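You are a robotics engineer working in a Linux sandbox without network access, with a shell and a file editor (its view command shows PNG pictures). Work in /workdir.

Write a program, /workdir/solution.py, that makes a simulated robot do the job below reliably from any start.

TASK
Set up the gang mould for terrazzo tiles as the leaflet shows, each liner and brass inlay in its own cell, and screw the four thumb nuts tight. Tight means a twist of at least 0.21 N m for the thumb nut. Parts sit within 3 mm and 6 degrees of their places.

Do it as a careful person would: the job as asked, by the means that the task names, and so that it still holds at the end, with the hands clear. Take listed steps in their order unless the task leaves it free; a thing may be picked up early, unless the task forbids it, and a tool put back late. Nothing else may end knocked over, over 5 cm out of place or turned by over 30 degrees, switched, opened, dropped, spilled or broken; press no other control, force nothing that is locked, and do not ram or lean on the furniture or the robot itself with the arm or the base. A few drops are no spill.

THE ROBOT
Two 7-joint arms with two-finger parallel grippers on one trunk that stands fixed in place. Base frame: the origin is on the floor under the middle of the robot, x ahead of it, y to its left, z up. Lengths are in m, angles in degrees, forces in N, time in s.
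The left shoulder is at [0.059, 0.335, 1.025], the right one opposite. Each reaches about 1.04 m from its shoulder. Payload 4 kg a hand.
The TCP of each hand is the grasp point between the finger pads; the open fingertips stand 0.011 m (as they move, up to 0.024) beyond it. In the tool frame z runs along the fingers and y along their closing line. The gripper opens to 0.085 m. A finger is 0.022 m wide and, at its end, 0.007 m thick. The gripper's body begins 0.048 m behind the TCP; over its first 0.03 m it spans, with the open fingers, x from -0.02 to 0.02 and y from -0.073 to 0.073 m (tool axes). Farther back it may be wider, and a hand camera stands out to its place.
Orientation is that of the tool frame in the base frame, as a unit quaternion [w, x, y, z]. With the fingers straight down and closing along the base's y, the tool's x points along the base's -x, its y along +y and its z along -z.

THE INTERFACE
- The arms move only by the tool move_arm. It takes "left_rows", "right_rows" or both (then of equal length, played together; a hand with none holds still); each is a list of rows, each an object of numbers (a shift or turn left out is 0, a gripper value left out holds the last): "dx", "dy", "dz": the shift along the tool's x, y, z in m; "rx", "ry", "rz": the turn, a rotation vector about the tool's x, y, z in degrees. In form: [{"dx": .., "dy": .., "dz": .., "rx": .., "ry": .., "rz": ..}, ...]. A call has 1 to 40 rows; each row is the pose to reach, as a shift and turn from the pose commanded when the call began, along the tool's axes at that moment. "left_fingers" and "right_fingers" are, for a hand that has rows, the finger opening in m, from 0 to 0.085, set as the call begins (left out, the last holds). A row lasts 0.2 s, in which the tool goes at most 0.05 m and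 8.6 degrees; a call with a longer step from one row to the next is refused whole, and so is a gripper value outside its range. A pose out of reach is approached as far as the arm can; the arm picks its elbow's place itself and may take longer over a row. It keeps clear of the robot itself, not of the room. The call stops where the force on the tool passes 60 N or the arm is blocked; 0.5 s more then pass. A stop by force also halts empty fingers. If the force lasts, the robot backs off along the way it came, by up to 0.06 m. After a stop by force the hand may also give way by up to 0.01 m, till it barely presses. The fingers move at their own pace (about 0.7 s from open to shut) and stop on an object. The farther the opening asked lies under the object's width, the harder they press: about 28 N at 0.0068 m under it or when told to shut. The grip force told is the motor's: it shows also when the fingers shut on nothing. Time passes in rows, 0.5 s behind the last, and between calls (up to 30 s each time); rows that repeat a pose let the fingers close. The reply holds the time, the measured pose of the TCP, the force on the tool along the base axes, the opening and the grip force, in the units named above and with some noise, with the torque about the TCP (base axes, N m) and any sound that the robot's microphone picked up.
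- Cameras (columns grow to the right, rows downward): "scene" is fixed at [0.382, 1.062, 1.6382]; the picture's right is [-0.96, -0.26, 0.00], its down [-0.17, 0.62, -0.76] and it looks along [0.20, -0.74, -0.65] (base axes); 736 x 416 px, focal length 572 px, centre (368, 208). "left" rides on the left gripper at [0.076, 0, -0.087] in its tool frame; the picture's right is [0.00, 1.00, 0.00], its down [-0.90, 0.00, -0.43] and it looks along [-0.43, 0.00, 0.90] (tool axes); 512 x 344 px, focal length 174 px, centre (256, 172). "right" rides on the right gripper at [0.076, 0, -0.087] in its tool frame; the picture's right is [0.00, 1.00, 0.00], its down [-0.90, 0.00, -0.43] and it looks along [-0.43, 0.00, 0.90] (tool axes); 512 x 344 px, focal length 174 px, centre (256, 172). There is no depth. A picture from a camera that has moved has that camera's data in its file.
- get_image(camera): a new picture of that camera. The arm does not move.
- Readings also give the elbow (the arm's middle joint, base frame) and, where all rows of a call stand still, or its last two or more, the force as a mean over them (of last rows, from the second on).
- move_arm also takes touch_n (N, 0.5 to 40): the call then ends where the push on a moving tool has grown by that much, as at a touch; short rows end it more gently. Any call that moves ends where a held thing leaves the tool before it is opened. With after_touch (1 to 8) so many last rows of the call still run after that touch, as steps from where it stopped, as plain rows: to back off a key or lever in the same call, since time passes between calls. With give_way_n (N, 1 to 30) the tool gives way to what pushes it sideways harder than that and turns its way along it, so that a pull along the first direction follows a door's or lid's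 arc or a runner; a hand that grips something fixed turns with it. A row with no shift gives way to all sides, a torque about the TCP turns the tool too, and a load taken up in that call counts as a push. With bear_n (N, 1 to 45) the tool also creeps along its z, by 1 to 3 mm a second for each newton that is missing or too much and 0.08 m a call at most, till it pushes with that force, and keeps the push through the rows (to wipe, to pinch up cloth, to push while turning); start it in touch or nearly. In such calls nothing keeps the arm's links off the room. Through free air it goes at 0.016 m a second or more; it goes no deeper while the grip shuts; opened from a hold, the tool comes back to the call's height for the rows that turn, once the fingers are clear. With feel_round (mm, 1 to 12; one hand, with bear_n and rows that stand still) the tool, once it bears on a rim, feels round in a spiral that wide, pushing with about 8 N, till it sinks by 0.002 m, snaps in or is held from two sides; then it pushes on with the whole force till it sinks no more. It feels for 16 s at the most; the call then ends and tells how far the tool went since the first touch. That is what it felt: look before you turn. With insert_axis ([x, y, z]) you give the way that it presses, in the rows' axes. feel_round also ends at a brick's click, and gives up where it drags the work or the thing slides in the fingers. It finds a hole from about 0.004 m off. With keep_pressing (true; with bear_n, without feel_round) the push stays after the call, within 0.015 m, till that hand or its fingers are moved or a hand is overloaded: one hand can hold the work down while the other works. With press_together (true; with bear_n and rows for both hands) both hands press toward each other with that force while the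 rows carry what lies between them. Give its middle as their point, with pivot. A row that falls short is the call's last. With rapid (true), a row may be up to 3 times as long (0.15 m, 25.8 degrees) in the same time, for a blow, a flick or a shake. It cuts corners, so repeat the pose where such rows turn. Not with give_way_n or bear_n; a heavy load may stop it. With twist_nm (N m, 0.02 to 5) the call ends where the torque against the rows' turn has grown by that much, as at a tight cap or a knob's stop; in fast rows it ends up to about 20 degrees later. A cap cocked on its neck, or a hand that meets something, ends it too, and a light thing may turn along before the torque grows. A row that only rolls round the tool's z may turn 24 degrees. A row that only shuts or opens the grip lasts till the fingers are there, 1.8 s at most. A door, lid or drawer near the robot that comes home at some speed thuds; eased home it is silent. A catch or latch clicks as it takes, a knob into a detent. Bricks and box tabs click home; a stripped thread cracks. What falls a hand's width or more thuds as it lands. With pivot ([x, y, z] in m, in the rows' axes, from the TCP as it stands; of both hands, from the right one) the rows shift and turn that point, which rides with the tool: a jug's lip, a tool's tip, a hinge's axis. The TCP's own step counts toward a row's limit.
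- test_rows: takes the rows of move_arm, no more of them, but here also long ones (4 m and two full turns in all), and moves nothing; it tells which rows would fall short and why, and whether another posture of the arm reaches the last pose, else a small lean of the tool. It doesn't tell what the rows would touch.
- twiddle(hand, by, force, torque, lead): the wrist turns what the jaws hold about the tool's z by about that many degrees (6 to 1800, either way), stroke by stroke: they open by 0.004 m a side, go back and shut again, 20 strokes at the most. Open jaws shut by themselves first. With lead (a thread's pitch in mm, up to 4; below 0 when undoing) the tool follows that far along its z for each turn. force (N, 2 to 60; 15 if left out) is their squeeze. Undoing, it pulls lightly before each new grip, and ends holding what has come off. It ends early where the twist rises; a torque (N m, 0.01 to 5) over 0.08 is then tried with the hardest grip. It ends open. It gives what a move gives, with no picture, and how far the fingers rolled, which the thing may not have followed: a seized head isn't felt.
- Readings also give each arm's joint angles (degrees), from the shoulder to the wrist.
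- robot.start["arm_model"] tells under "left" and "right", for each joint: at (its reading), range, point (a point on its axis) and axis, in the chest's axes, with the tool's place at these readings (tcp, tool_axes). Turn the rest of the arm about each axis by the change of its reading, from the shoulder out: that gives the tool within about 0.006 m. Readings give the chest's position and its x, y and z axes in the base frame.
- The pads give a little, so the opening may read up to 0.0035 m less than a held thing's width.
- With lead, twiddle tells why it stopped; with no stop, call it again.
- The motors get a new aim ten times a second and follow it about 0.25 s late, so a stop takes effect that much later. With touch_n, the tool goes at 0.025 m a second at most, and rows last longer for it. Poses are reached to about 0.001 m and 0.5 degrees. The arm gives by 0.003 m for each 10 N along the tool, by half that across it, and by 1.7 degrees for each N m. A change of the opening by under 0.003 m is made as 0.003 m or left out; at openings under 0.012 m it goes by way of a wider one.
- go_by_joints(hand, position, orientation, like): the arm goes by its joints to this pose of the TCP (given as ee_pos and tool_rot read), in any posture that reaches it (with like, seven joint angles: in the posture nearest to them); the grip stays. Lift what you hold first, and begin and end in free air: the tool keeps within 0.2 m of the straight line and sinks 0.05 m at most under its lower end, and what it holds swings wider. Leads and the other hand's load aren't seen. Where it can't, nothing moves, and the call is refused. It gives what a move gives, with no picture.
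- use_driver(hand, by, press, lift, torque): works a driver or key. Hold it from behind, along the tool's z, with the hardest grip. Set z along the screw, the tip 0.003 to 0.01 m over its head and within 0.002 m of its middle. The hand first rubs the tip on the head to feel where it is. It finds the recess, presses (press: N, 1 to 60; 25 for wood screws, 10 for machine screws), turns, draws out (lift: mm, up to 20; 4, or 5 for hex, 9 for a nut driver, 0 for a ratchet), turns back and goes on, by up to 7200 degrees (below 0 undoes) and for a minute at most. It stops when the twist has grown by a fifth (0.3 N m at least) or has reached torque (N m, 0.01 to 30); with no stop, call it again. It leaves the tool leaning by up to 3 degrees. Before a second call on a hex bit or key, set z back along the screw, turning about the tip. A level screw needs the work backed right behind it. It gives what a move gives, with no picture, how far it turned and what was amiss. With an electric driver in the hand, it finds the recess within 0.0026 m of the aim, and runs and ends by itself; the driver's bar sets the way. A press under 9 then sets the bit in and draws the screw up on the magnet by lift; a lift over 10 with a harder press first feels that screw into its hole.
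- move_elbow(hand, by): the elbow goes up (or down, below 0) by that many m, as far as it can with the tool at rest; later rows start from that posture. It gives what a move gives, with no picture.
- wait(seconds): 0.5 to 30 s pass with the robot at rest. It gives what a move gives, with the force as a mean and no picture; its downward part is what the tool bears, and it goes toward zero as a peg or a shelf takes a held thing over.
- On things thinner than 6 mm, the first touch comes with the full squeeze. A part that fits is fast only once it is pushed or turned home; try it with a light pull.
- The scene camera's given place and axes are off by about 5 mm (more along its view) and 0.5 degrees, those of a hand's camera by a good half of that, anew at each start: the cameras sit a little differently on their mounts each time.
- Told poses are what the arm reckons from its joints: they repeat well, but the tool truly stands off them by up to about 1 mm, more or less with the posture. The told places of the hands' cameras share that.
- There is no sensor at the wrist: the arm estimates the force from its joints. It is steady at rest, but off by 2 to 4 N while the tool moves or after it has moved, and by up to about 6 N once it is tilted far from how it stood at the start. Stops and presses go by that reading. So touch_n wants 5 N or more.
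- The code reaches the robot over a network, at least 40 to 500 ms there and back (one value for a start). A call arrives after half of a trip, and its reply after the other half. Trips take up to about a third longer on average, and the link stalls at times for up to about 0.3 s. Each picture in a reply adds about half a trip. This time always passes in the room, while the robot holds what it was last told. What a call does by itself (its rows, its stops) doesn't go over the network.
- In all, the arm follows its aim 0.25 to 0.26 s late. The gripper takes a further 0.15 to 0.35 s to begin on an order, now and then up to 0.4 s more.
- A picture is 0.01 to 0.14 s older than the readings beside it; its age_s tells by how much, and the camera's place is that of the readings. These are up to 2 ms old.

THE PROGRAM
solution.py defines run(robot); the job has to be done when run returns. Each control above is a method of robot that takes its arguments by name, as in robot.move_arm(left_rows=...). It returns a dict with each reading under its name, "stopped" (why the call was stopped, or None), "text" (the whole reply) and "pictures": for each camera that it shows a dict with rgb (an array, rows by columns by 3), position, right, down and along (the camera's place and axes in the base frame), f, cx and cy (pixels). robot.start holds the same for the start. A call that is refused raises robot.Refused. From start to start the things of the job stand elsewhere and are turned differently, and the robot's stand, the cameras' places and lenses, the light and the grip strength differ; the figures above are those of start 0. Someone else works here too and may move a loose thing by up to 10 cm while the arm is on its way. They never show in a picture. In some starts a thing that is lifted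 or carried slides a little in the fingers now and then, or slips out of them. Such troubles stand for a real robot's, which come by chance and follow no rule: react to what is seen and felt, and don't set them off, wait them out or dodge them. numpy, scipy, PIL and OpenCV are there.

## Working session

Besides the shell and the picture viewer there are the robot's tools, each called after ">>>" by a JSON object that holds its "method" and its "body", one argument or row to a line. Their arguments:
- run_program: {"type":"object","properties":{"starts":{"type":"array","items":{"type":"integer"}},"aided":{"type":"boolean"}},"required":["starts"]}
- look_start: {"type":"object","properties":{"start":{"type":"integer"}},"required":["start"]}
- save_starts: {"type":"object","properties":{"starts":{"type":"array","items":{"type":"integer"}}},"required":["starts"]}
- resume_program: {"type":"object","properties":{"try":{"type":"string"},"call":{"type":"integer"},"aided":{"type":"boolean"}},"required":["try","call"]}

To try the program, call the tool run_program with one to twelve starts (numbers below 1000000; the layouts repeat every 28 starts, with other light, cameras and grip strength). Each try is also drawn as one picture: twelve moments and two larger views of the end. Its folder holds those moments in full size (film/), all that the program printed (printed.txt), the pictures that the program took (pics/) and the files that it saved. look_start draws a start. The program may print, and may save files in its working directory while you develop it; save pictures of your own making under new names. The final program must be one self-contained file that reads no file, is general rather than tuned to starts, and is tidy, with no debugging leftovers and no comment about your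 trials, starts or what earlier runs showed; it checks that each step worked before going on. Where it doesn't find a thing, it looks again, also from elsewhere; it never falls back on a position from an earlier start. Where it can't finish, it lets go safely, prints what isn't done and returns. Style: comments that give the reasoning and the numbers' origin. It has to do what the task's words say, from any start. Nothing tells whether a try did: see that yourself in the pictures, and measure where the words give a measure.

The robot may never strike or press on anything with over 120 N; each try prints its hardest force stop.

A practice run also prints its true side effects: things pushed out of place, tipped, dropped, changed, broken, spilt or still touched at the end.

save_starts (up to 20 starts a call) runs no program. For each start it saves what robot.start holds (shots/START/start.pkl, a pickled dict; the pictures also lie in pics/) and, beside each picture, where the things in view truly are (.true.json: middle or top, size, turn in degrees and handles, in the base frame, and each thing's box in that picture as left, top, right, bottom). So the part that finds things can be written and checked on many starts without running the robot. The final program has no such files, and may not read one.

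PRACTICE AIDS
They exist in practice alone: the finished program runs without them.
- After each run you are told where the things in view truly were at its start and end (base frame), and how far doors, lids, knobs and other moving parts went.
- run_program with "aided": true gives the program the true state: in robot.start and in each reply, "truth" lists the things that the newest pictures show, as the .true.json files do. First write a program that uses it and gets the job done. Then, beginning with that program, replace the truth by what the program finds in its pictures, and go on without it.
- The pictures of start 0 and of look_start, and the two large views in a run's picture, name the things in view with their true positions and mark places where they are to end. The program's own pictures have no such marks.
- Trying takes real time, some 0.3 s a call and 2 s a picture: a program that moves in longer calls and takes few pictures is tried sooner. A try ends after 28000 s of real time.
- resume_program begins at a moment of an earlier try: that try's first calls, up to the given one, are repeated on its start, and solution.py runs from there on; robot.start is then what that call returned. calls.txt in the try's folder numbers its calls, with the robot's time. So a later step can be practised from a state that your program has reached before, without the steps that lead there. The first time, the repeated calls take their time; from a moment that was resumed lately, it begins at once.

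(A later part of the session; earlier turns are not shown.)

View /workdir/v/g0.png

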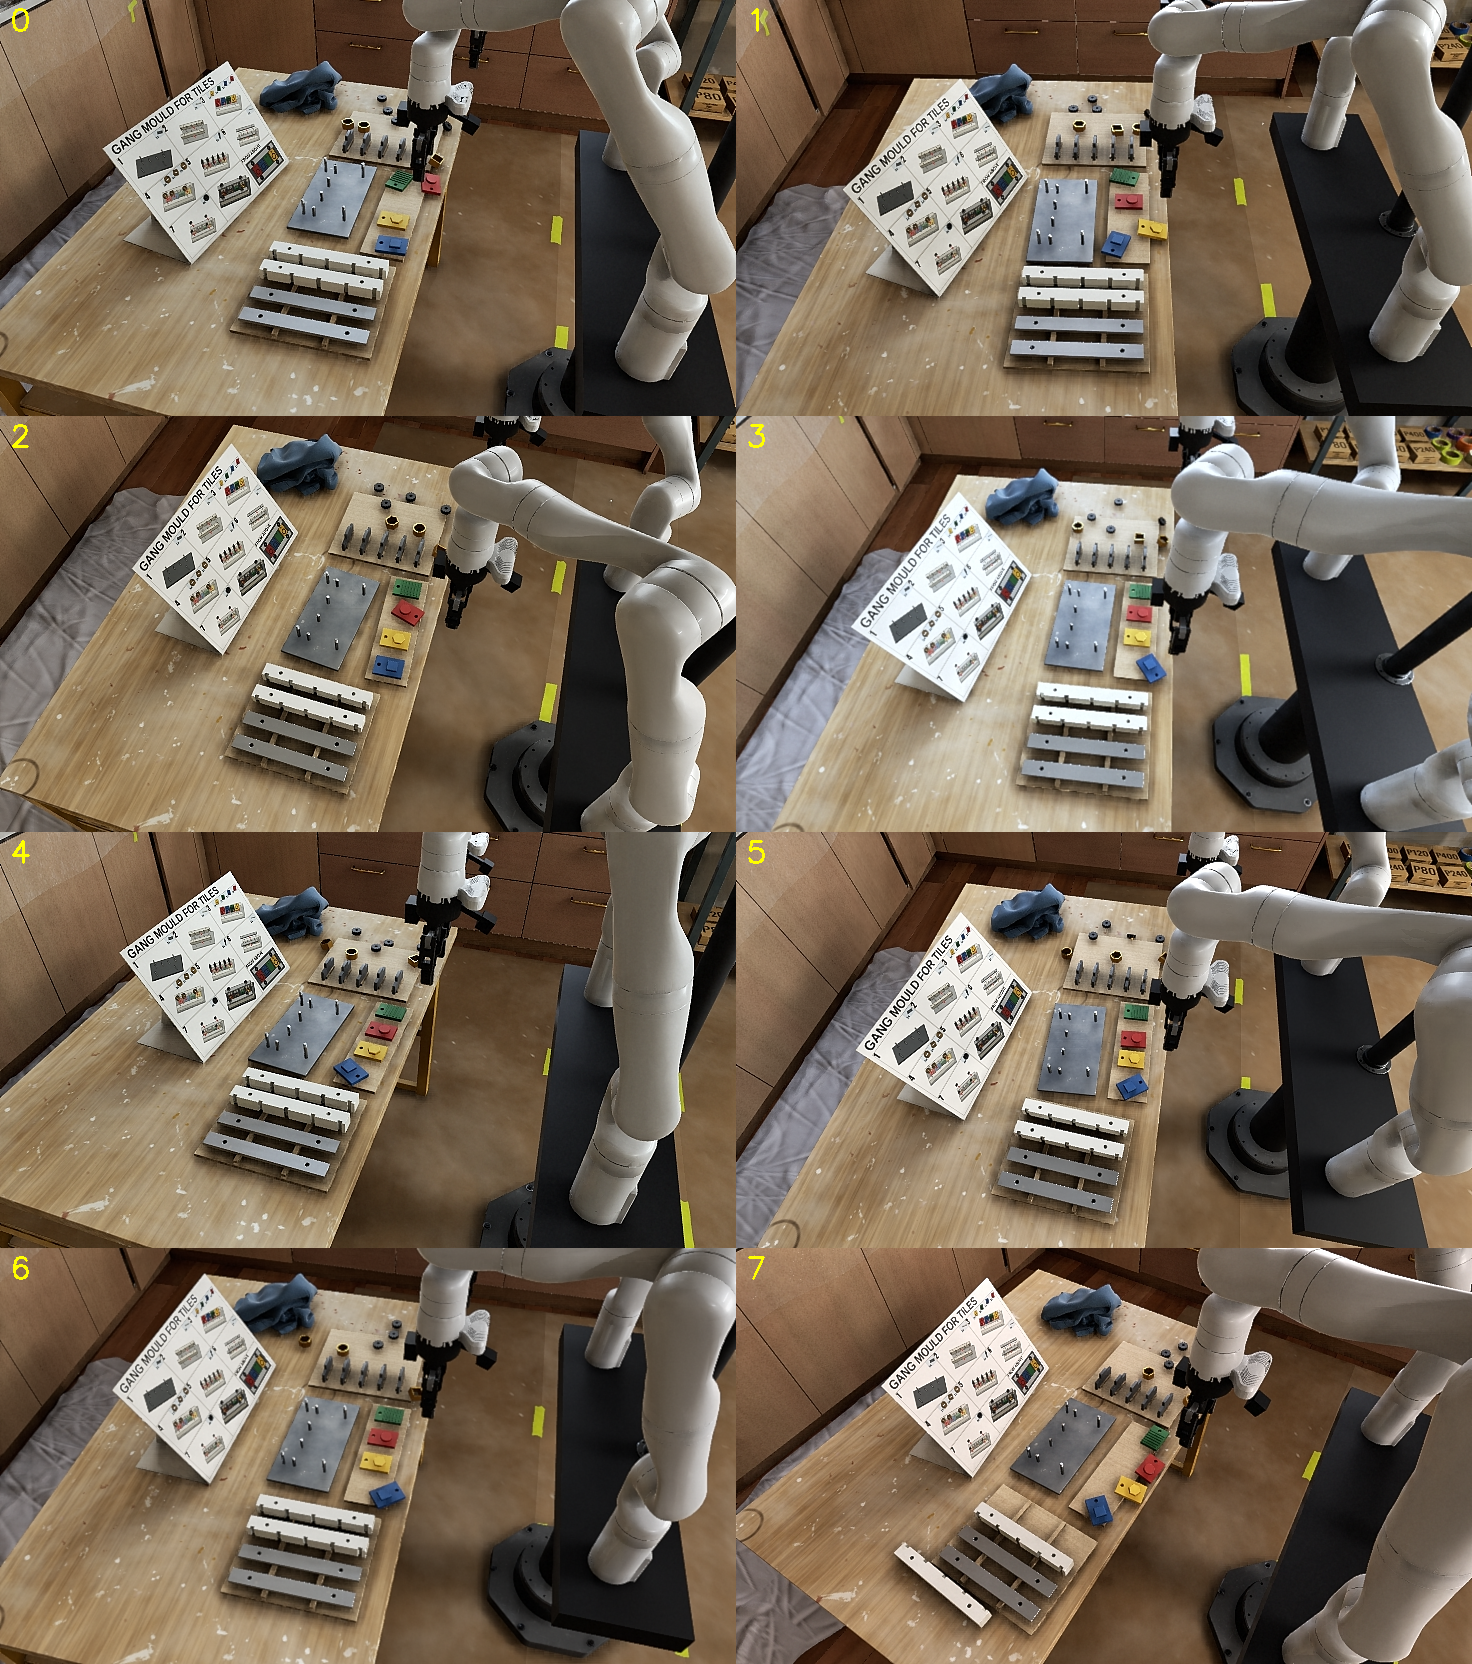

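View /workdir/v/g1.png

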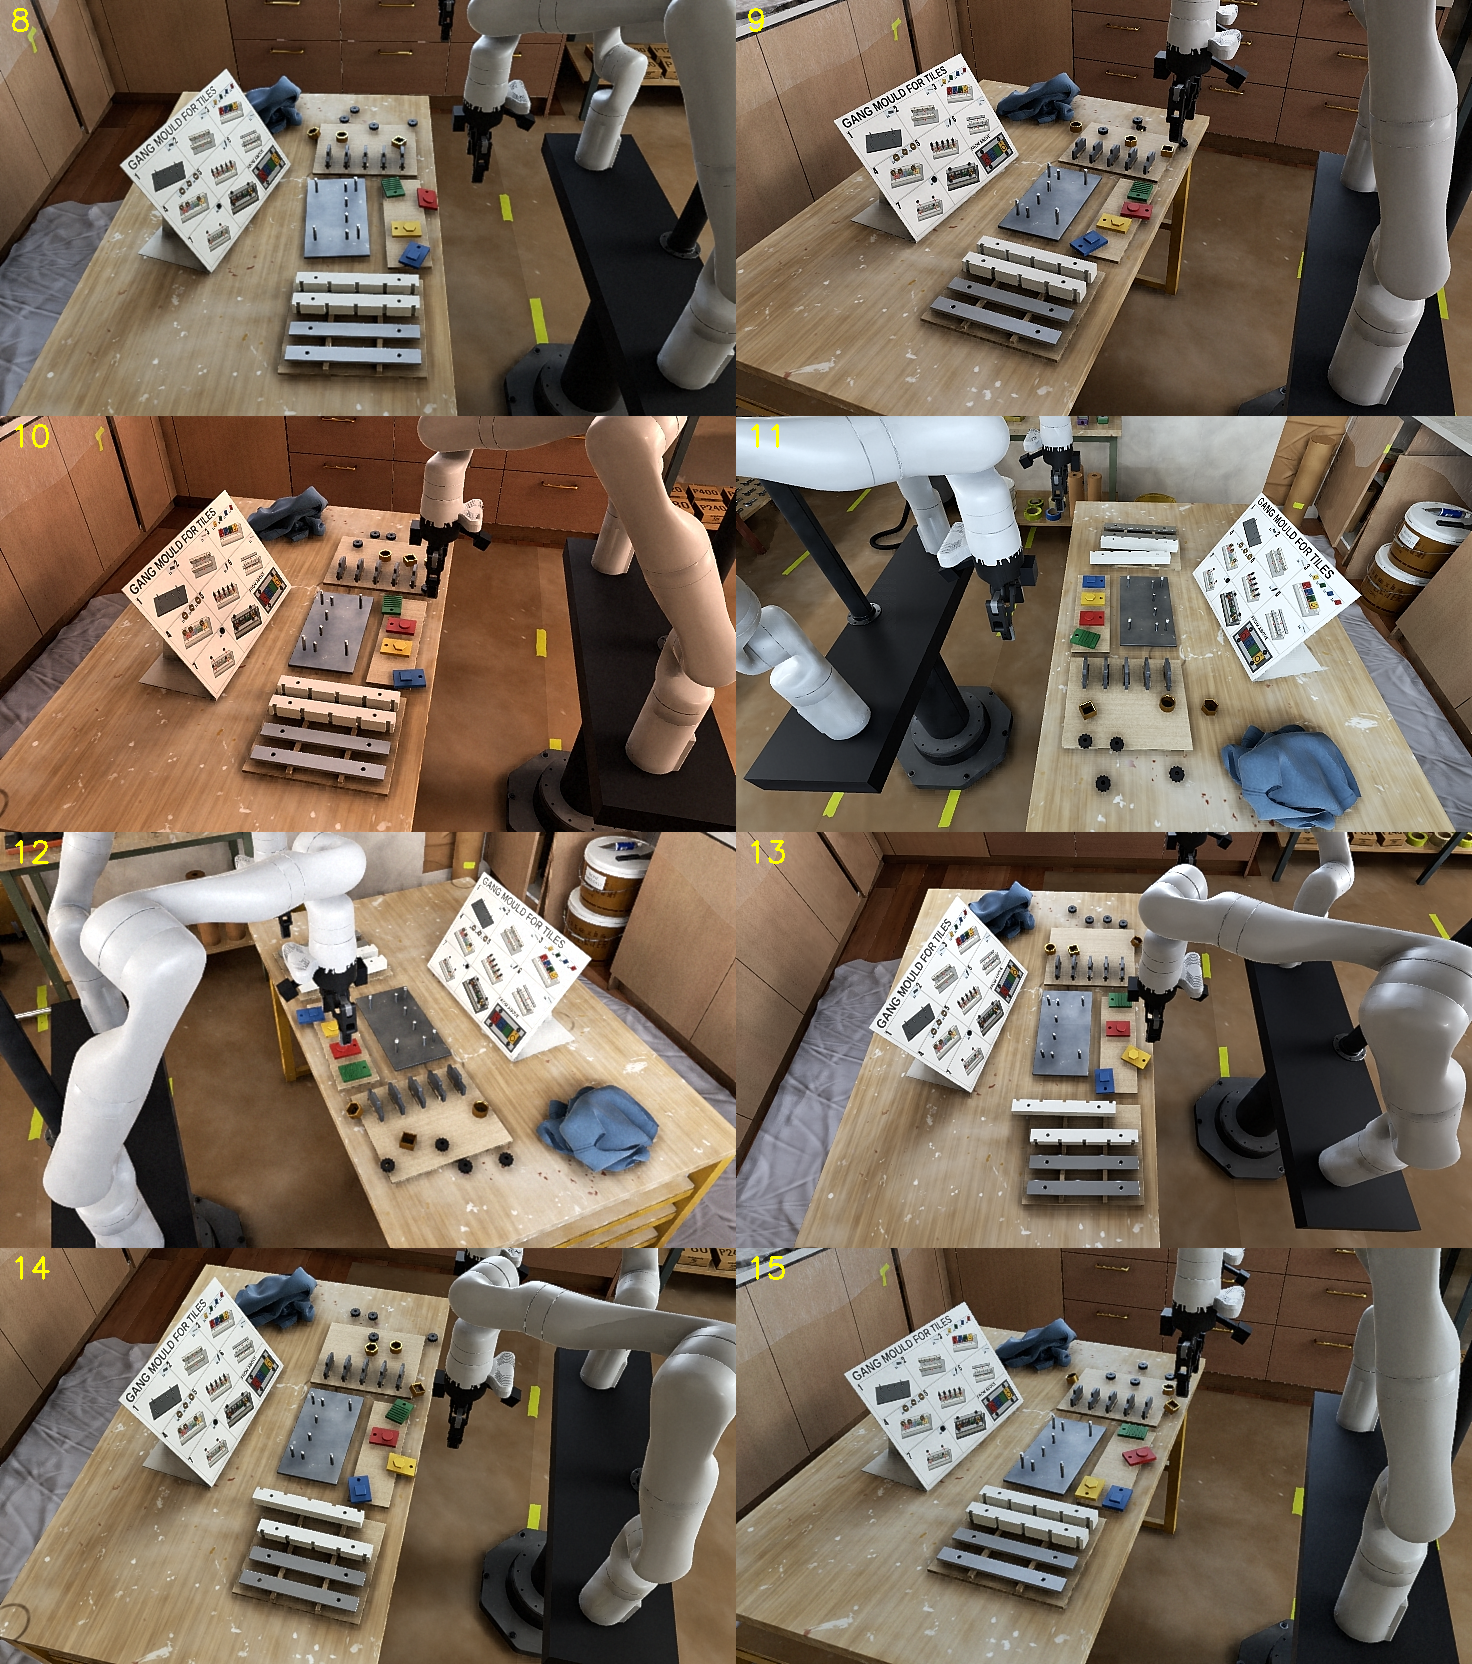

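View /workdir/v/g2.png

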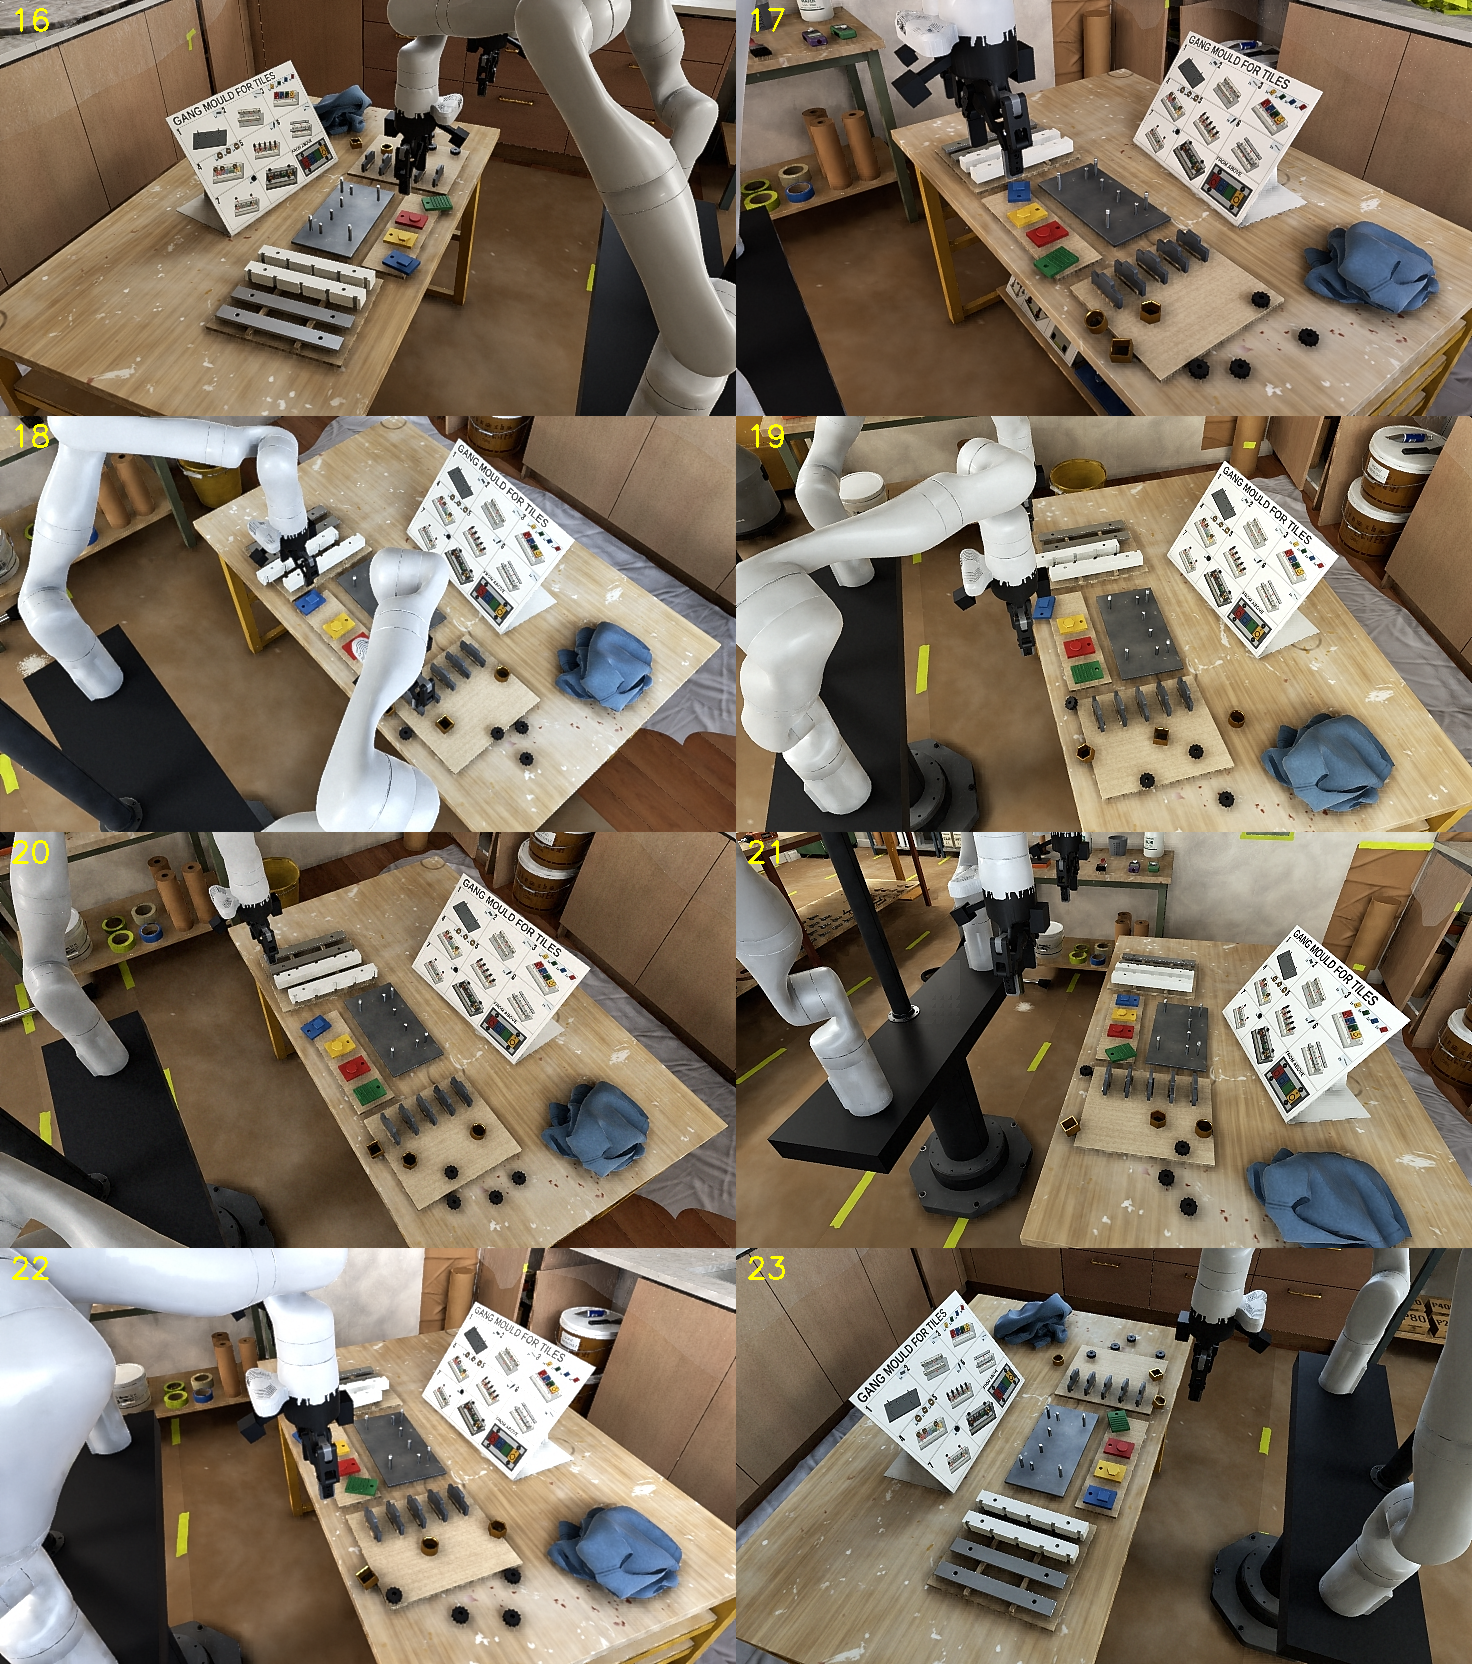

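View /workdir/v/g3.png

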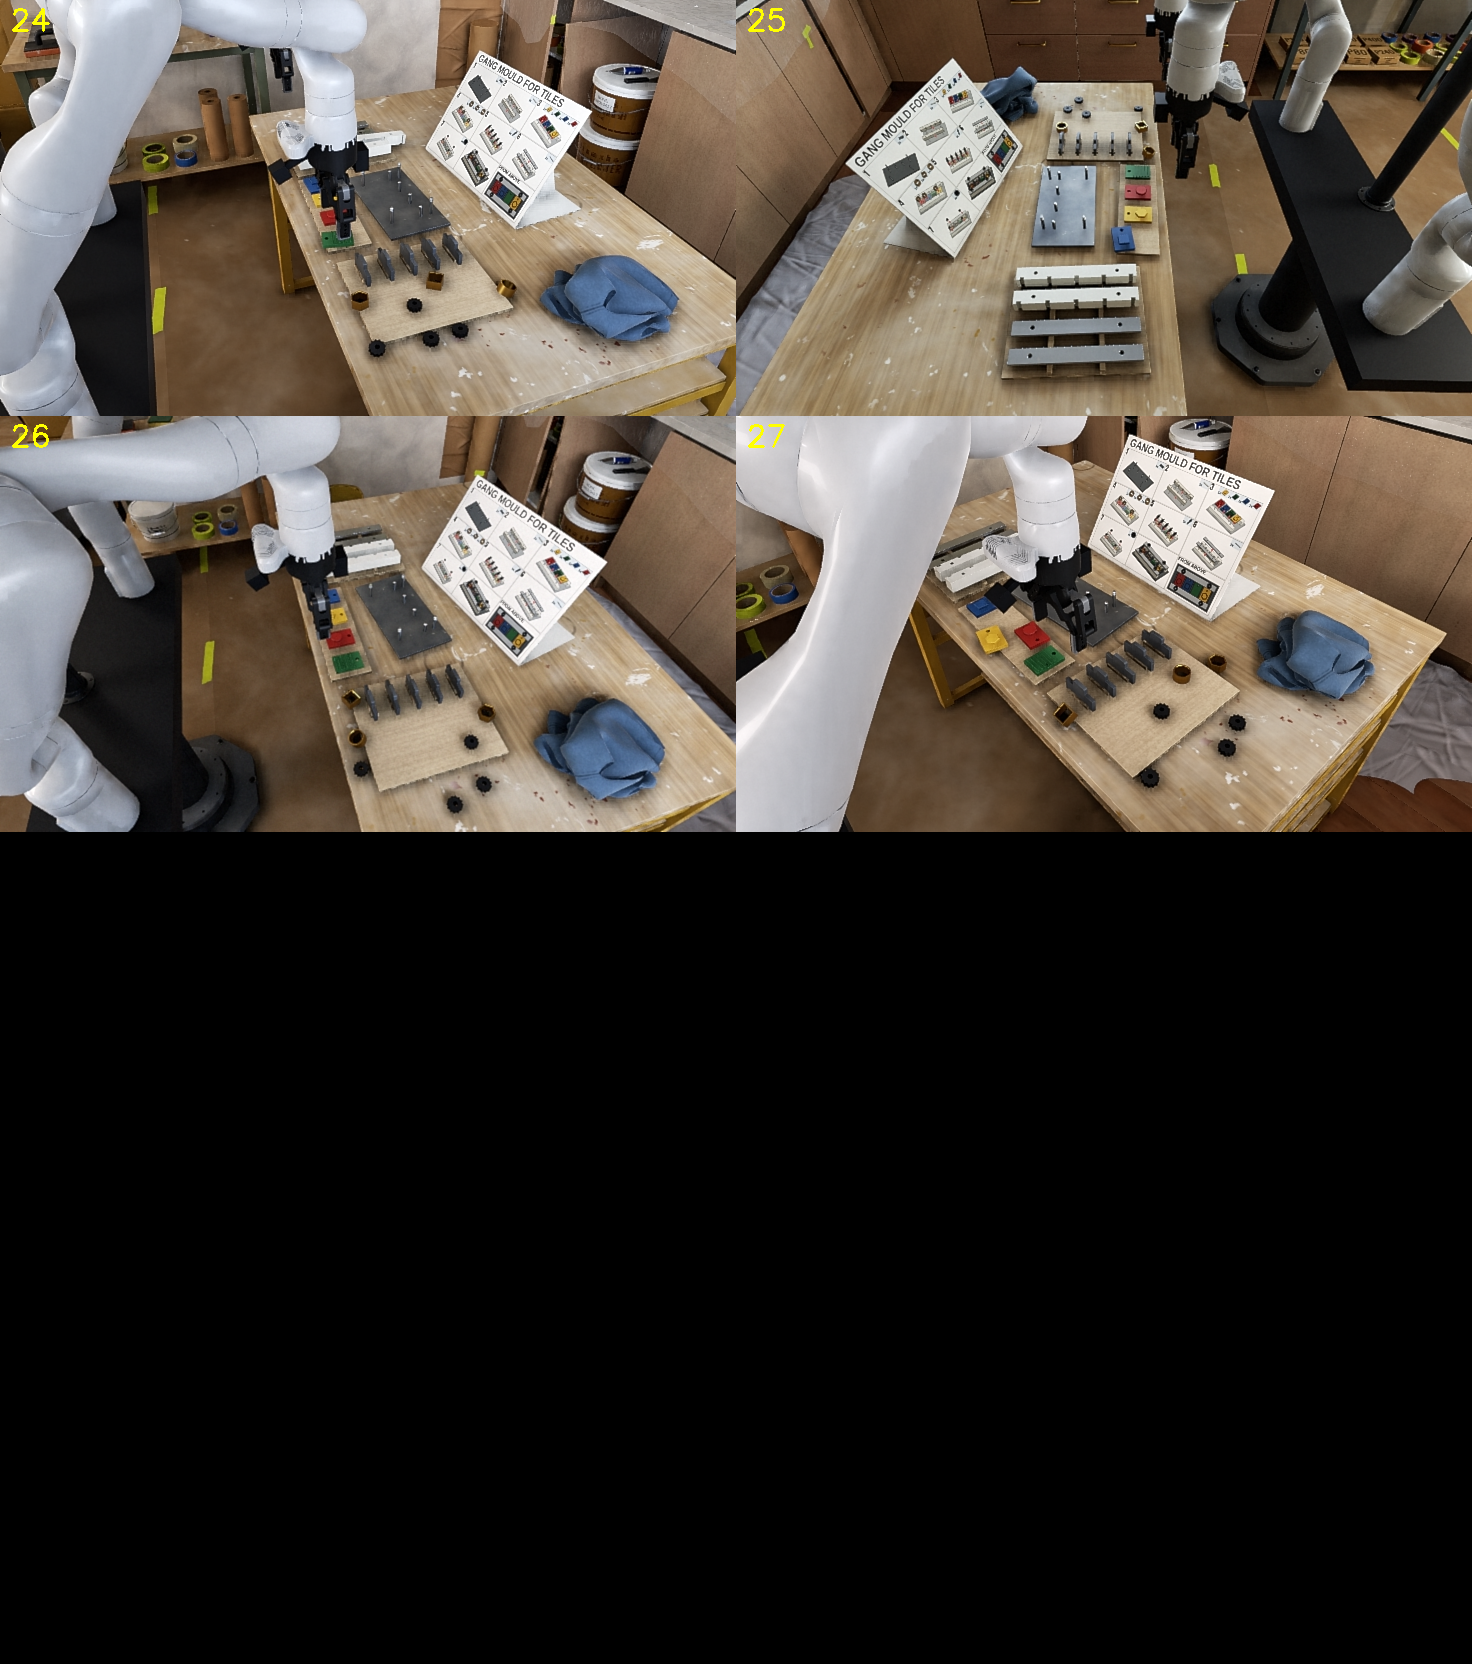

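```bash
cd /workdir; cat > truth.py <<'E'
import json,glob
def truth(s):
    T={}
    for f in glob.glob(f'/workdir/shots/{s}/pics/*.true.json'):
        for t in json.load(open(f))['things']:
            T[(t['name'],tuple(t['centre']))]=t
    return [t for k,t in sorted(T.items())]
E
python3 - <<'E'
import sys; sys.path.insert(0,'/workdir')
from truth import truth
import pickle
names=set()
for s in range(28):
    T=truth(s)
    for t in T: names.add((t['name'],tuple(t['size'])))
    def f(t): return f"{t['centre'][0]*1000:.0f},{t['centre'][1]*1000:.0f},{t['foot_top_z'][0]*1000:.0f} y{t['yaw']:.0f}"+(f" T{t['tilt']}" if t['tilt'] else '')
    print(s,' | '.join(t['name'][:4]+' '+f(t) for t in T if t['name'] in('gang mould base','slotted side','clamp strap')), '| div',[ (t['centre'][1],t['yaw']) for t in T if t['name']=='divider'][0], len(set((t['centre'][1],t['yaw']) for t in T if t['name']=='divider')))
print(names)
for s in range(28):
    T=truth(s)
    print(s,' | '.join(t['name'][:3]+' '+f(t) for t in T if t['name'] not in('gang mould base','slotted side','clamp strap','divider')))
E
```

```text
0 clam 684,434,757 y2 | clam 686,377,757 y2 | gang 754,25,740 y-89 | slot 688,319,757 y2 | slot 689,262,757 y2 | div (-0.195, -90.0) 1
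1 clam 685,329,757 y0 | clam 685,386,757 y0 | gang 745,14,740 y-89 | slot 685,214,757 y0 | slot 685,271,757 y0 | div (-0.245, -90.0) 1
2 clam 714,324,757 y-1 | clam 715,381,757 y-1 | gang 747,1,740 y-95 | slot 712,209,757 y-1 | slot 713,266,757 y-1 | div (-0.245, -90.0) 1
3 clam 685,279,757 y0 | clam 685,336,757 y0 | gang 740,-57,740 y-92 | slot 685,164,757 y0 | slot 685,221,757 y0 | div (-0.295, -90.0) 1
4 clam 672,375,757 y0 | clam 672,432,757 y0 | gang 751,55,740 y-94 | slot 672,260,757 y0 | slot 672,317,757 y0 | div (-0.195, -90.0) 1
5 clam 701,427,757 y-3 | clam 704,484,757 y-3 | gang 746,105,740 y-86 | slot 695,312,757 y-3 | slot 698,369,757 y-3 | div (-0.145, -90.0) 1
6 clam 685,479,757 y0 | clam 685,536,757 y0 | gang 749,146,740 y-92 | slot 685,364,757 y0 | slot 685,421,757 y0 | div (-0.095, -90.0) 1
7 clam 676,485,757 y-2 | clam 678,542,757 y-2 | gang 754,145,740 y-89 | slot 674,427,757 y-2 | slot 761,595,740 y176 | div (-0.095, -90.0) 1
8 clam 685,279,757 y0 | clam 685,336,757 y0 | gang 747,-73,740 y95 | slot 685,164,757 y0 | slot 685,221,757 y0 | div (-0.295, -90.0) 1
9 clam 685,379,757 y0 | clam 685,436,757 y0 | gang 753,30,740 y-90 | slot 685,264,757 y0 | slot 685,321,757 y0 | div (-0.197, -91.0) 4
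10 clam 685,429,757 y0 | clam 685,486,757 y0 | gang 750,91,740 y-89 | slot 685,314,757 y0 | slot 685,371,757 y0 | div (-0.145, -90.0) 1
11 clam 739,386,757 y-4 | clam 743,443,757 y-4 | gang 745,45,740 y-90 | slot 702,252,757 y2 | slot 735,328,757 y-4 | div (-0.195, -90.0) 1
12 clam 664,435,757 y3 | clam 668,379,757 y3 | gang 749,34,740 y-90 | slot 671,321,757 y3 | slot 675,264,757 y3 | div (-0.195, -90.0) 1
13 clam 669,401,757 y1 | clam 670,344,757 y1 | gang 748,-25,740 y-90 | slot 672,286,757 y1 | slot 727,214,757 y-180 | div (-0.245, -90.0) 1
14 clam 683,386,757 y-2 | clam 685,443,757 y-2 | gang 746,24,740 y-91 | slot 681,328,757 y-2 | slot 718,251,757 y178 | div (-0.195, -90.0) 1
15 clam 701,380,757 y0 | clam 701,437,757 y0 | gang 744,46,740 y-92 | slot 700,265,757 y0 | slot 700,322,757 y0 | div (-0.195, -90.0) 1
16 clam 708,335,757 y3 | clam 711,278,757 y3 | gang 745,-55,740 y-90 | slot 713,221,757 y3 | slot 716,164,757 y3 | div (-0.295, -90.0) 1
17 clam 685,379,757 y0 | clam 685,436,757 y0 | gang 749,44,740 y-89 | slot 685,264,757 y0 | slot 685,321,757 y0 | div (-0.195, -90.0) 1
18 clam 685,379,757 y0 | clam 685,436,757 y0 | gang 749,70,740 y-92 | slot 644,329,757 y-179 | slot 685,264,757 y0 | div (-0.195, -90.0) 1
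19 clam 699,278,757 y0 | clam 699,335,757 y0 | gang 743,-74,740 y-92 | slot 651,224,757 y-178 | slot 700,163,757 y0 | div (-0.295, -90.0) 1
20 clam 664,390,757 y-5 | clam 669,447,757 y-5 | gang 746,66,740 y-91 | slot 659,333,757 y-5 | slot 672,263,757 y174 | div (-0.195, -90.0) 1
21 clam 663,374,757 y-4 | clam 667,431,757 y-4 | gang 749,30,740 y-93 | slot 655,260,757 y-4 | slot 659,316,757 y-4 | div (-0.195, -90.0) 1
22 clam 702,431,757 y1 | clam 703,374,757 y1 | gang 746,49,740 y-92 | slot 660,253,757 y6 | slot 704,316,757 y1 | div (-0.195, -90.0) 1
23 clam 720,477,757 y-2 | clam 722,534,757 y-2 | gang 749,145,740 y-90 | slot 716,362,757 y-2 | slot 718,419,757 y-2 | div (-0.095, -90.0) 1
24 clam 686,535,757 y1 | clam 687,478,757 y1 | gang 749,139,740 y-87 | slot 690,363,757 y1 | slot 758,417,744 y-176 T5 | div (-0.095, -90.0) 1
25 clam 697,437,757 y3 | clam 701,380,757 y3 | gang 752,31,740 y-89 | slot 704,322,757 y3 | slot 707,265,757 y3 | div (-0.195, -90.0) 1
26 clam 685,329,757 y0 | clam 685,386,757 y0 | gang 748,10,740 y-83 | slot 685,214,757 y0 | slot 685,271,757 y0 | div (-0.245, -90.0) 1
27 clam 685,479,757 y0 | clam 685,536,757 y0 | gang 752,145,740 y-84 | slot 685,364,757 y0 | slot 685,421,757 y0 | div (-0.095, -90.0) 1
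{('slotted side', (0.256, 0.03, 0.028)), ('red liner', (0.048, 0.068, 0.015)), ('clamp strap', (0.256, 0.03, 0.008)), ('divider', (0.079, 0.008, 0.041)), ('blue liner', (0.048, 0.068, 0.015)), ('round inlay', (0.033, 0.033, 0.019)), ('gang mould base', (0.28, 0.15, 0.055)), ('hexagon inlay', (0.032, 0.037, 0.019)), ('green liner', (0.048, 0.068, 0.012)), ('square inlay', (0.03, 0.03, 0.019))}
0 blu 574,166,749 y-86 | gre 610,-70,749 y-14 | hex 814,-287,749 y-91 | red 531,-81,740 y14 T13 | rou 765,-284,749 y-90 | squ 536,-179,740 y-13 T22
1 blu 617,100,749 y-19 | gre 602,-135,749 y75 | hex 735,-349,749 y159 | red 590,-44,749 y-90 | rou 566,-340,749 y-28 | squ 626,-333,749 y-78
2 blu 572,106,749 y-86 | gre 587,-128,749 y-86 | hex 685,-334,749 y-90 | red 568,-57,749 y71 | rou 606,-329,749 y-143 | squ 536,-270,740 y1 T25
3 blu 550,67,749 y35 | gre 587,-174,749 y-91 | hex 531,-385,738 y108 T18 | red 588,-96,749 y-91 | rou 804,-414,749 y-140 | squ 605,-384,749 y-90
4 blu 593,158,749 y57 | gre 568,-76,749 y-91 | hex 840,-325,739 y100 T17 | red 570,2,749 y-91 | rou 750,-292,749 y-179 | squ 567,-316,749 y-128
5 blu 572,200,749 y127 | gre 593,-34,749 y-87 | hex 685,-234,749 y-90 | red 589,58,749 y-84 | rou 844,-229,740 y-122 | squ 532,-256,740 y62 T17
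6 blu 546,269,749 y128 | gre 590,28,749 y-90 | hex 882,-207,740 y0 | red 590,106,749 y-90 | rou 765,-184,749 y-90 | squ 538,-60,740 y32 T21
7 blu 571,273,749 y-132 | gre 559,14,749 y177 | hex 685,-184,749 y-90 | red 525,104,740 y175 T13 | rou 537,-151,737 y-118 T24 | squ 586,-214,749 y26
8 blu 561,61,749 y155 | gre 610,-178,749 y14 | hex 838,-418,739 y-18 T18 | red 523,-139,740 y-177 T15 | rou 756,-397,749 y-7 | squ 593,-374,749 y142
9 blu 610,158,749 y-27 | gre 566,-74,749 y3 | hex 665,-298,749 y-40 | red 550,6,749 y98 | rou 847,-337,740 y-27 | squ 554,-280,749 y4
10 blu 547,227,749 y104 | gre 625,-22,749 y5 | hex 548,-224,749 y-81 | red 590,56,749 y-90 | rou 679,-233,749 y-132 | squ 607,-224,749 y28
11 blu 591,151,749 y-89 | gre 578,-80,749 y72 | hex 877,-276,740 y-28 | red 592,-5,749 y-89 | rou 778,-275,749 y-30 | squ 597,-297,749 y-63
12 blu 544,151,749 y82 | gre 581,-76,749 y-94 | hex 538,-188,736 y118 T28 | red 585,2,749 y-94 | rou 795,-289,749 y14 | squ 613,-307,749 y-40
13 blu 628,130,749 y6 | gre 589,-133,749 y-89 | hex 538,-368,738 y-33 T24 | red 594,-34,749 y-89 | rou 816,-323,749 y73 | squ 741,-320,749 y20
14 blu 616,169,749 y-160 | gre 567,-84,749 y162 | hex 685,-284,749 y-90 | red 590,6,749 y-90 | rou 619,-307,749 y-89 | squ 534,-166,740 y127 T18
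15 blu 556,167,749 y178 | gre 594,-88,749 y-88 | hex 556,-313,749 y78 | red 552,6,749 y-49 | rou 837,-296,739 y74 T19 | squ 528,-234,740 y-24 T21
16 blu 560,63,749 y-103 | gre 554,-183,749 y-60 | hex 703,-383,749 y-69 | red 590,-94,749 y-90 | rou 765,-384,749 y-90 | squ 867,-398,740 y-141
17 blu 619,171,749 y151 | gre 560,-75,749 y98 | hex 614,-276,749 y16 | red 590,6,749 y-90 | rou 533,-238,738 y-34 T20 | squ 529,-308,740 y-47 T15
18 blu 579,191,749 y93 | gre 611,-82,749 y133 | hex 533,-169,738 y-32 T19 | red 590,6,749 y-90 | rou 800,-279,749 y-165 | squ 605,-284,749 y-90
19 blu 533,61,740 y157 T13 | gre 590,-172,749 y-90 | hex 537,-378,739 y-85 T22 | red 590,-94,749 y-90 | rou 874,-379,740 y169 | squ 699,-382,749 y-24
20 blu 566,159,749 y103 | gre 594,-83,749 y-90 | hex 584,-280,749 y-83 | red 594,-5,749 y-90 | rou 759,-298,749 y-97 | squ 532,-219,740 y-7 T19
21 blu 590,162,749 y-90 | gre 602,-84,749 y123 | hex 709,-292,749 y-117 | red 590,6,749 y-90 | rou 804,-302,749 y128 | squ 529,-338,740 y127 T15
22 blu 536,165,740 y15 T15 | gre 607,-70,749 y-122 | hex 820,-296,749 y101 | red 590,6,749 y-90 | rou 670,-287,749 y75 | squ 530,-309,740 y-168 T17
23 blu 590,262,749 y-90 | gre 618,16,749 y-151 | hex 532,-87,740 y177 T19 | red 590,106,749 y-90 | rou 867,-182,740 y5 | squ 565,-194,749 y133
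24 blu 584,265,749 y-177 | gre 569,31,749 y78 | hex 552,-175,749 y45 | red 592,114,749 y-92 | rou 835,-235,738 y-121 T22 | squ 710,-172,749 y-124
25 blu 606,150,749 y-172 | gre 563,-83,749 y-92 | hex 530,-167,739 y-147 T16 | red 566,-5,749 y-92 | rou 792,-277,749 y98 | squ 547,-284,749 y-65
26 blu 567,118,749 y-90 | gre 567,-116,749 y-90 | hex 818,-340,749 y170 | red 567,-38,749 y-90 | rou 534,-315,738 y68 T21 | squ 546,-222,749 y25
27 blu 590,262,749 y-90 | gre 590,28,749 y-90 | hex 846,-206,740 y147 | red 614,107,749 y176 | rou 765,-184,749 y-90 | squ 537,-111,740 y90 T28
```

```bash
cd /workdir; python3 - <<'E'
import pickle,numpy as np
from scipy.optimize import least_squares
d=pickle.load(open('shots/0/start.pkl','rb'))
p=d['pictures']['scene']
def ray(u,v): return p['along']+p['right']*(u-p['cx'])/p['f']+p['down']*(v-p['cy'])/p['f']
def hit(u,v,z):
    r=ray(u,v); return p['position']+r*(z-p['position'][2])/r[2]
BL=hit(191,264,.74);BR=hit(289,162,.74);print(BL,BR,np.linalg.norm(BL-BR))
def res(x):
    out=[]
    for B,uv in ((BL,(103,148)),(BR,(227,61))):
        q=B+x-p['position']; z=q@p['along']
        out+=[p['f']*(q@p['right'])/z+p['cx']-uv[0],p['f']*(q@p['down'])/z+p['cy']-uv[1]]
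    out.append(1000*x@(BL-BR))
    return out
r=least_squares(res,[0.1,0,0.2]);print(r.x,np.linalg.norm(r.x),r.fun)
for s in range(28):
    d=pickle.load(open(f'shots/{s}/start.pkl','rb'))
    print(s,d['left_ee_pos'],d['right_ee_pos'],d['chest position'],d['pictures']['left']['f'],d['pictures']['right']['f'],d['pictures']['scene']['f'],np.round(d['pictures']['left']['position']-d['left_ee_pos'],4), d['left_tool_rot'])
E
```

```text
[0.98501246 0.32252526 0.74      ] [ 0.91828732 -0.0904216   0.74      ] 0.41830294023838716
[ 0.1477454  -0.02409536  0.26187982] 0.30164603895718983 [-0.2584266  -0.00093714  0.28574424  0.05704965 -0.09177227]
0 [0.5165, 0.1687, 0.9932] [0.4726, -0.2679, 1.0203] [0.0002, -0.0, 1.0249] 173.6 173.6 571.5 [-0.0766 -0.0008  0.087 ] [0.0, -0.001, 1.0, 0.0]
1 [0.5237, 0.1455, 1.0] [0.4792, -0.257, 1.0546] [-0.0001, 0.0, 1.0247] 173.6 173.6 571.2 [-0.0755  0.      0.0867] [0.0, 0.0, 1.0, 0.0]
2 [0.448, 0.1025, 1.0567] [0.4529, -0.3005, 1.0474] [0.0, 0.0001, 1.0248] 173.6 173.6 571.5 [-0.0759  0.0003  0.0868] [0.0, 0.0, 1.0, 0.0]
3 [0.53, 0.1196, 1.0139] [0.5085, -0.2999, 1.0332] [0.0001, 0.0, 1.0248] 173.6 173.6 386.7 [-0.0767  0.0003  0.0869] [0.0, 0.0, 1.0, 0.0]
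4 [0.4274, 0.1693, 1.0826] [0.4825, -0.25, 0.9905] [-0.0001, -0.0, 1.0249] 173.6 173.6 571.5 [-0.0762  0.0008  0.0869] [0.001, 0.001, 1.0, 0.0]
5 [0.513, 0.1785, 1.0105] [0.4917, -0.2319, 0.9954] [-0.0001, 0.0, 1.025] 173.6 173.6 393.4 [-0.0762  0.0005  0.0869] [0.0, 0.0, 1.0, 0.0]
6 [0.4722, 0.2697, 1.0852] [0.4491, -0.1005, 1.055] [0.0001, 0.0001, 1.0248] 173.6 173.6 571.5 [-0.0764  0.0006  0.0871] [0.0, -0.001, 1.0, 0.0]
7 [0.4203, 0.1872, 1.0761] [0.5177, -0.166, 1.022] [-0.0, 0.0, 1.0248] 173.6 173.6 447.2 [-0.0771  0.0001  0.0866] [0.001, 0.0, 1.0, 0.0]
8 [0.456, 0.0567, 1.01] [0.4899, -0.4231, 1.0722] [0.0002, -0.0001, 1.0247] 173.6 173.6 571.5 [-0.0765  0.0007  0.0869] [0.0, 0.0, 1.0, 0.0]
9 [0.4296, 0.1643, 1.0758] [0.491, -0.2331, 1.003] [-0.0001, -0.0001, 1.0248] 173.6 173.6 571.5 [-0.0766  0.0004  0.0871] [0.0, 0.0, 1.0, 0.0]
10 [0.5141, 0.1762, 0.9899] [0.4832, -0.2479, 1.0702] [0.0001, -0.0001, 1.0249] 173.6 173.6 571.5 [-0.0768 -0.0004  0.0865] [0.0, 0.0, 1.0, 0.0]
11 [0.507, 0.1962, 1.004] [0.4715, -0.2711, 1.0348] [0.0, -0.0, 1.0249] 173.6 173.6 375.8 [-0.0762 -0.0009  0.0869] [0.0, 0.0, 1.0, 0.0]
12 [0.5046, 0.2, 1.0118] [0.4987, -0.2179, 1.059] [-0.0002, 0.0, 1.0247] 173.6 173.6 571.5 [-0.0761 -0.0005  0.0871] [0.0, 0.0, 1.0, 0.0]
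13 [0.5329, 0.1021, 1.0162] [0.4453, -0.3119, 1.0502] [-0.0001, 0.0002, 1.0248] 173.6 173.6 392.3 [-0.0768 -0.0007  0.087 ] [0.0, -0.001, 1.0, 0.001]
14 [0.4252, 0.1754, 1.0626] [0.4294, -0.1619, 1.0635] [-0.0, 0.0, 1.0248] 173.6 173.6 571.5 [-0.0764  0.0007  0.0866] [0.0, 0.0, 1.0, 0.0]
15 [0.4291, 0.1664, 1.0691] [0.4751, -0.2634, 1.011] [-0.0002, -0.0001, 1.0248] 173.6 173.6 571.5 [-0.0758 -0.0003  0.0867] [0.001, 0.0, 1.0, 0.0]
16 [0.5364, 0.0837, 0.9892] [0.5066, -0.3991, 0.989] [0.0002, -0.0002, 1.0248] 173.6 173.6 571.5 [-0.0764 -0.0005  0.0871] [-0.001, 0.001, 1.0, 0.0]
17 [0.5187, 0.1617, 0.9959] [0.4151, -0.198, 1.0837] [-0.0002, -0.0, 1.0248] 173.6 173.6 533.6 [-0.0764 -0.0003  0.0869] [0.001, 0.0, 1.0, 0.0]
18 [0.5257, 0.1379, 0.9791] [0.4824, -0.2493, 1.0465] [0.0001, -0.0, 1.0248] 173.6 173.6 571.5 [-0.0769 -0.0004  0.0869] [0.0, 0.0, 1.0, 0.0]
19 [0.524, 0.1448, 0.9835] [0.4558, -0.2976, 1.0737] [-0.0, 0.0, 1.0249] 173.6 173.6 559.7 [-0.0766  0.0005  0.0869] [0.0, -0.001, 1.0, 0.0]
20 [0.4934, 0.2288, 1.0229] [0.2984, -0.5835, 1.0655] [0.0001, 0.0, 1.0247] 173.6 173.6 492.6 [-0.0767 -0.0004  0.0868] [0.001, -0.001, 1.0, 0.0]
21 [0.4242, 0.1784, 1.0668] [0.4551, -0.2968, 1.0859] [-0.0002, -0.0002, 1.0248] 173.6 173.6 398.0 [-0.0757 -0.0002  0.087 ] [0.0, 0.0, 1.0, 0.0]
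22 [0.5062, 0.1977, 0.9893] [0.4604, -0.2892, 1.0201] [-0.0001, 0.0, 1.0247] 173.6 173.6 450.2 [-0.0758 -0.0005  0.0869] [0.0, 0.001, 1.0, 0.0]
23 [0.4299, 0.1636, 1.0665] [0.4244, -0.6332, 1.0384] [-0.0001, 0.0001, 1.0248] 173.6 173.6 432.1 [-0.0756  0.      0.087 ] [0.0, 0.0, 1.0, 0.0]
24 [0.5371, 0.3368, 1.0097] [0.5011, -0.2087, 0.9889] [0.0001, 0.0001, 1.0249] 173.6 173.6 571.5 [-0.0767  0.0007  0.0872] [0.001, 0.0, 1.0, 0.0]
25 [0.5115, 0.181, 1.0392] [0.506, -0.1983, 1.0048] [-0.0002, 0.0001, 1.0248] 173.6 173.6 405.5 [-0.0759  0.0002  0.087 ] [0.0, 0.001, 1.0, 0.001]
26 [0.5052, 0.201, 0.9985] [0.4936, -0.228, 1.053] [-0.0001, 0.0, 1.0248] 173.6 173.6 418.9 [-0.0772 -0.0004  0.0869] [0.0, 0.0, 1.0, 0.0]
27 [0.4863, 0.308, 1.0377] [0.5263, -0.1337, 0.9877] [-0.0001, -0.0, 1.0248] 173.6 173.6 489.8 [-0.0768  0.0005  0.0868] [0.0, -0.001, 1.0, 0.0]
```

```bash
cd /workdir; mkdir -p dev; cat > dev/explib.py <<'E'
import numpy as np, pickle, time
from scipy.spatial.transform import Rotation as Rot
DOWN=np.array([[-1.,0,0],[0,1,0],[0,0,-1]])
def Rz(d): return Rot.from_euler('z',d,degrees=True).as_matrix()
def Ry(d): return Rot.from_euler('y',d,degrees=True).as_matrix()
def Rx(d): return Rot.from_euler('x',d,degrees=True).as_matrix()
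class Bot:
    def __init__(s,robot):
        s.r=robot; s.last=robot.start; s.log=[]
    def pose(s,h):
        q=s.last[h+'_tool_rot']
        return np.array(s.last[h+'_ee_pos']),Rot.from_quat([q[1],q[2],q[3],q[0]]).as_matrix()
    def call(s,name,**k):
        t=time.time()
        r=getattr(s.r,name)(**k)
        if 'left_ee_pos' in r: s.last=r
        s.dt=time.time()-t
        return r
    def move(s,h,p,R=None,f=None,step=0.04,ang=8,hold=1,**k):
        p0,R0=s.pose(h)
        if R is None: R=R0
        d=R0.T@(np.array(p)-p0); rv=Rot.from_matrix(R0.T@R).as_rotvec(degrees=True)
        n=int(max(1,np.ceil(np.linalg.norm(d)/step),np.ceil(np.linalg.norm(rv)/ang)))
        rows=[dict(zip(('dx','dy','dz','rx','ry','rz'),map(float,np.r_[d,rv]*min(1,(i+1)/n)))) for i in range(n+hold)]
        k[h+'_rows']=rows
        if f is not None: k[h+'_fingers']=f
        r=s.call('move_arm',**k)
        p1,R1=s.pose(h)
        print('move',h,np.round(p,4),'err mm',np.round((p1-p)*1000,1),'deg',np.round(Rot.from_matrix(R1@R.T).as_rotvec(degrees=True),2),r['stopped'],list(r['pictures']),'F',r[h+'_force'],'w',r[h+'_gripper_width'],'J',r[h+'_joint angles'],'t',r['time_s'],round(s.dt,2))
        return r
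    def pic(s,c,tag=''):
        r=s.call('get_image',camera=c)
        s.log.append(dict(tag=tag,cam=c,pic=r['pictures'][c],state={k:v for k,v in s.last.items() if k not in('pictures','text')},truth=r.get('truth')))
        return r
    def save(s): pickle.dump(s.log,open('log.pkl','wb'))
E
cat > dev/e1.py <<'E'
def run(robot):
    b=Bot(robot)
    r=b.move('left',[0.75,0.12,1.0],DOWN); print(r['text']); print(r.keys())
    r=b.pic('left'); print(r['text'],r.keys(),b.dt)
    # leaflet
    C=np.array([1.025,0.104,0.871]); up=np.array([0.1477,-0.0241,0.2619])/0.3016; rt=np.array([-0.0667,-0.413,0])/0.4183
    R=Rz(-9.2)@Ry(-60)@DOWN
    n=-R[:,2]
    for a,c in ((0,0),(-0.13,-0.03),(0.0,-0.03),(0.13,-0.03),(0.13,-0.11),(0,-0.11),(-0.13,-0.11),(-0.13,0.03),(0,0.03),(0.13,0.03)):
        R=Rz(-9.2)@Ry(-45)@DOWN
        b.move('left',C+rt*a+up*(c+0.055)+n*(0.12 if (a,c)==(0,0) else 0.04),R)
        b.pic('left','leaf')
    b.move('left',[0.75,0.12,1.0],DOWN)
    for p in ([0.754,0.025,0.86],[0.754,0.11,0.83],[0.754,-0.06,0.83],[0.60,0.12,0.81],[0.58,-0.07,0.81],[0.66,0.29,0.83],[0.66,0.40,0.82]):
        b.move('left',p,DOWN); b.pic('left','part')
    b.move('left',[0.55,0.4,1.0],DOWN)
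    b.move('right',[0.6,-0.3,0.95],DOWN)
    for p in ([0.68,-0.195,0.83],[0.78,-0.285,0.80],[0.68,-0.42,0.80]):
        b.move('right',p,DOWN); b.pic('right','part')
    b.save()
E
cat dev/explib.py dev/e1.py > solution.py
```

```text
(no output)
```

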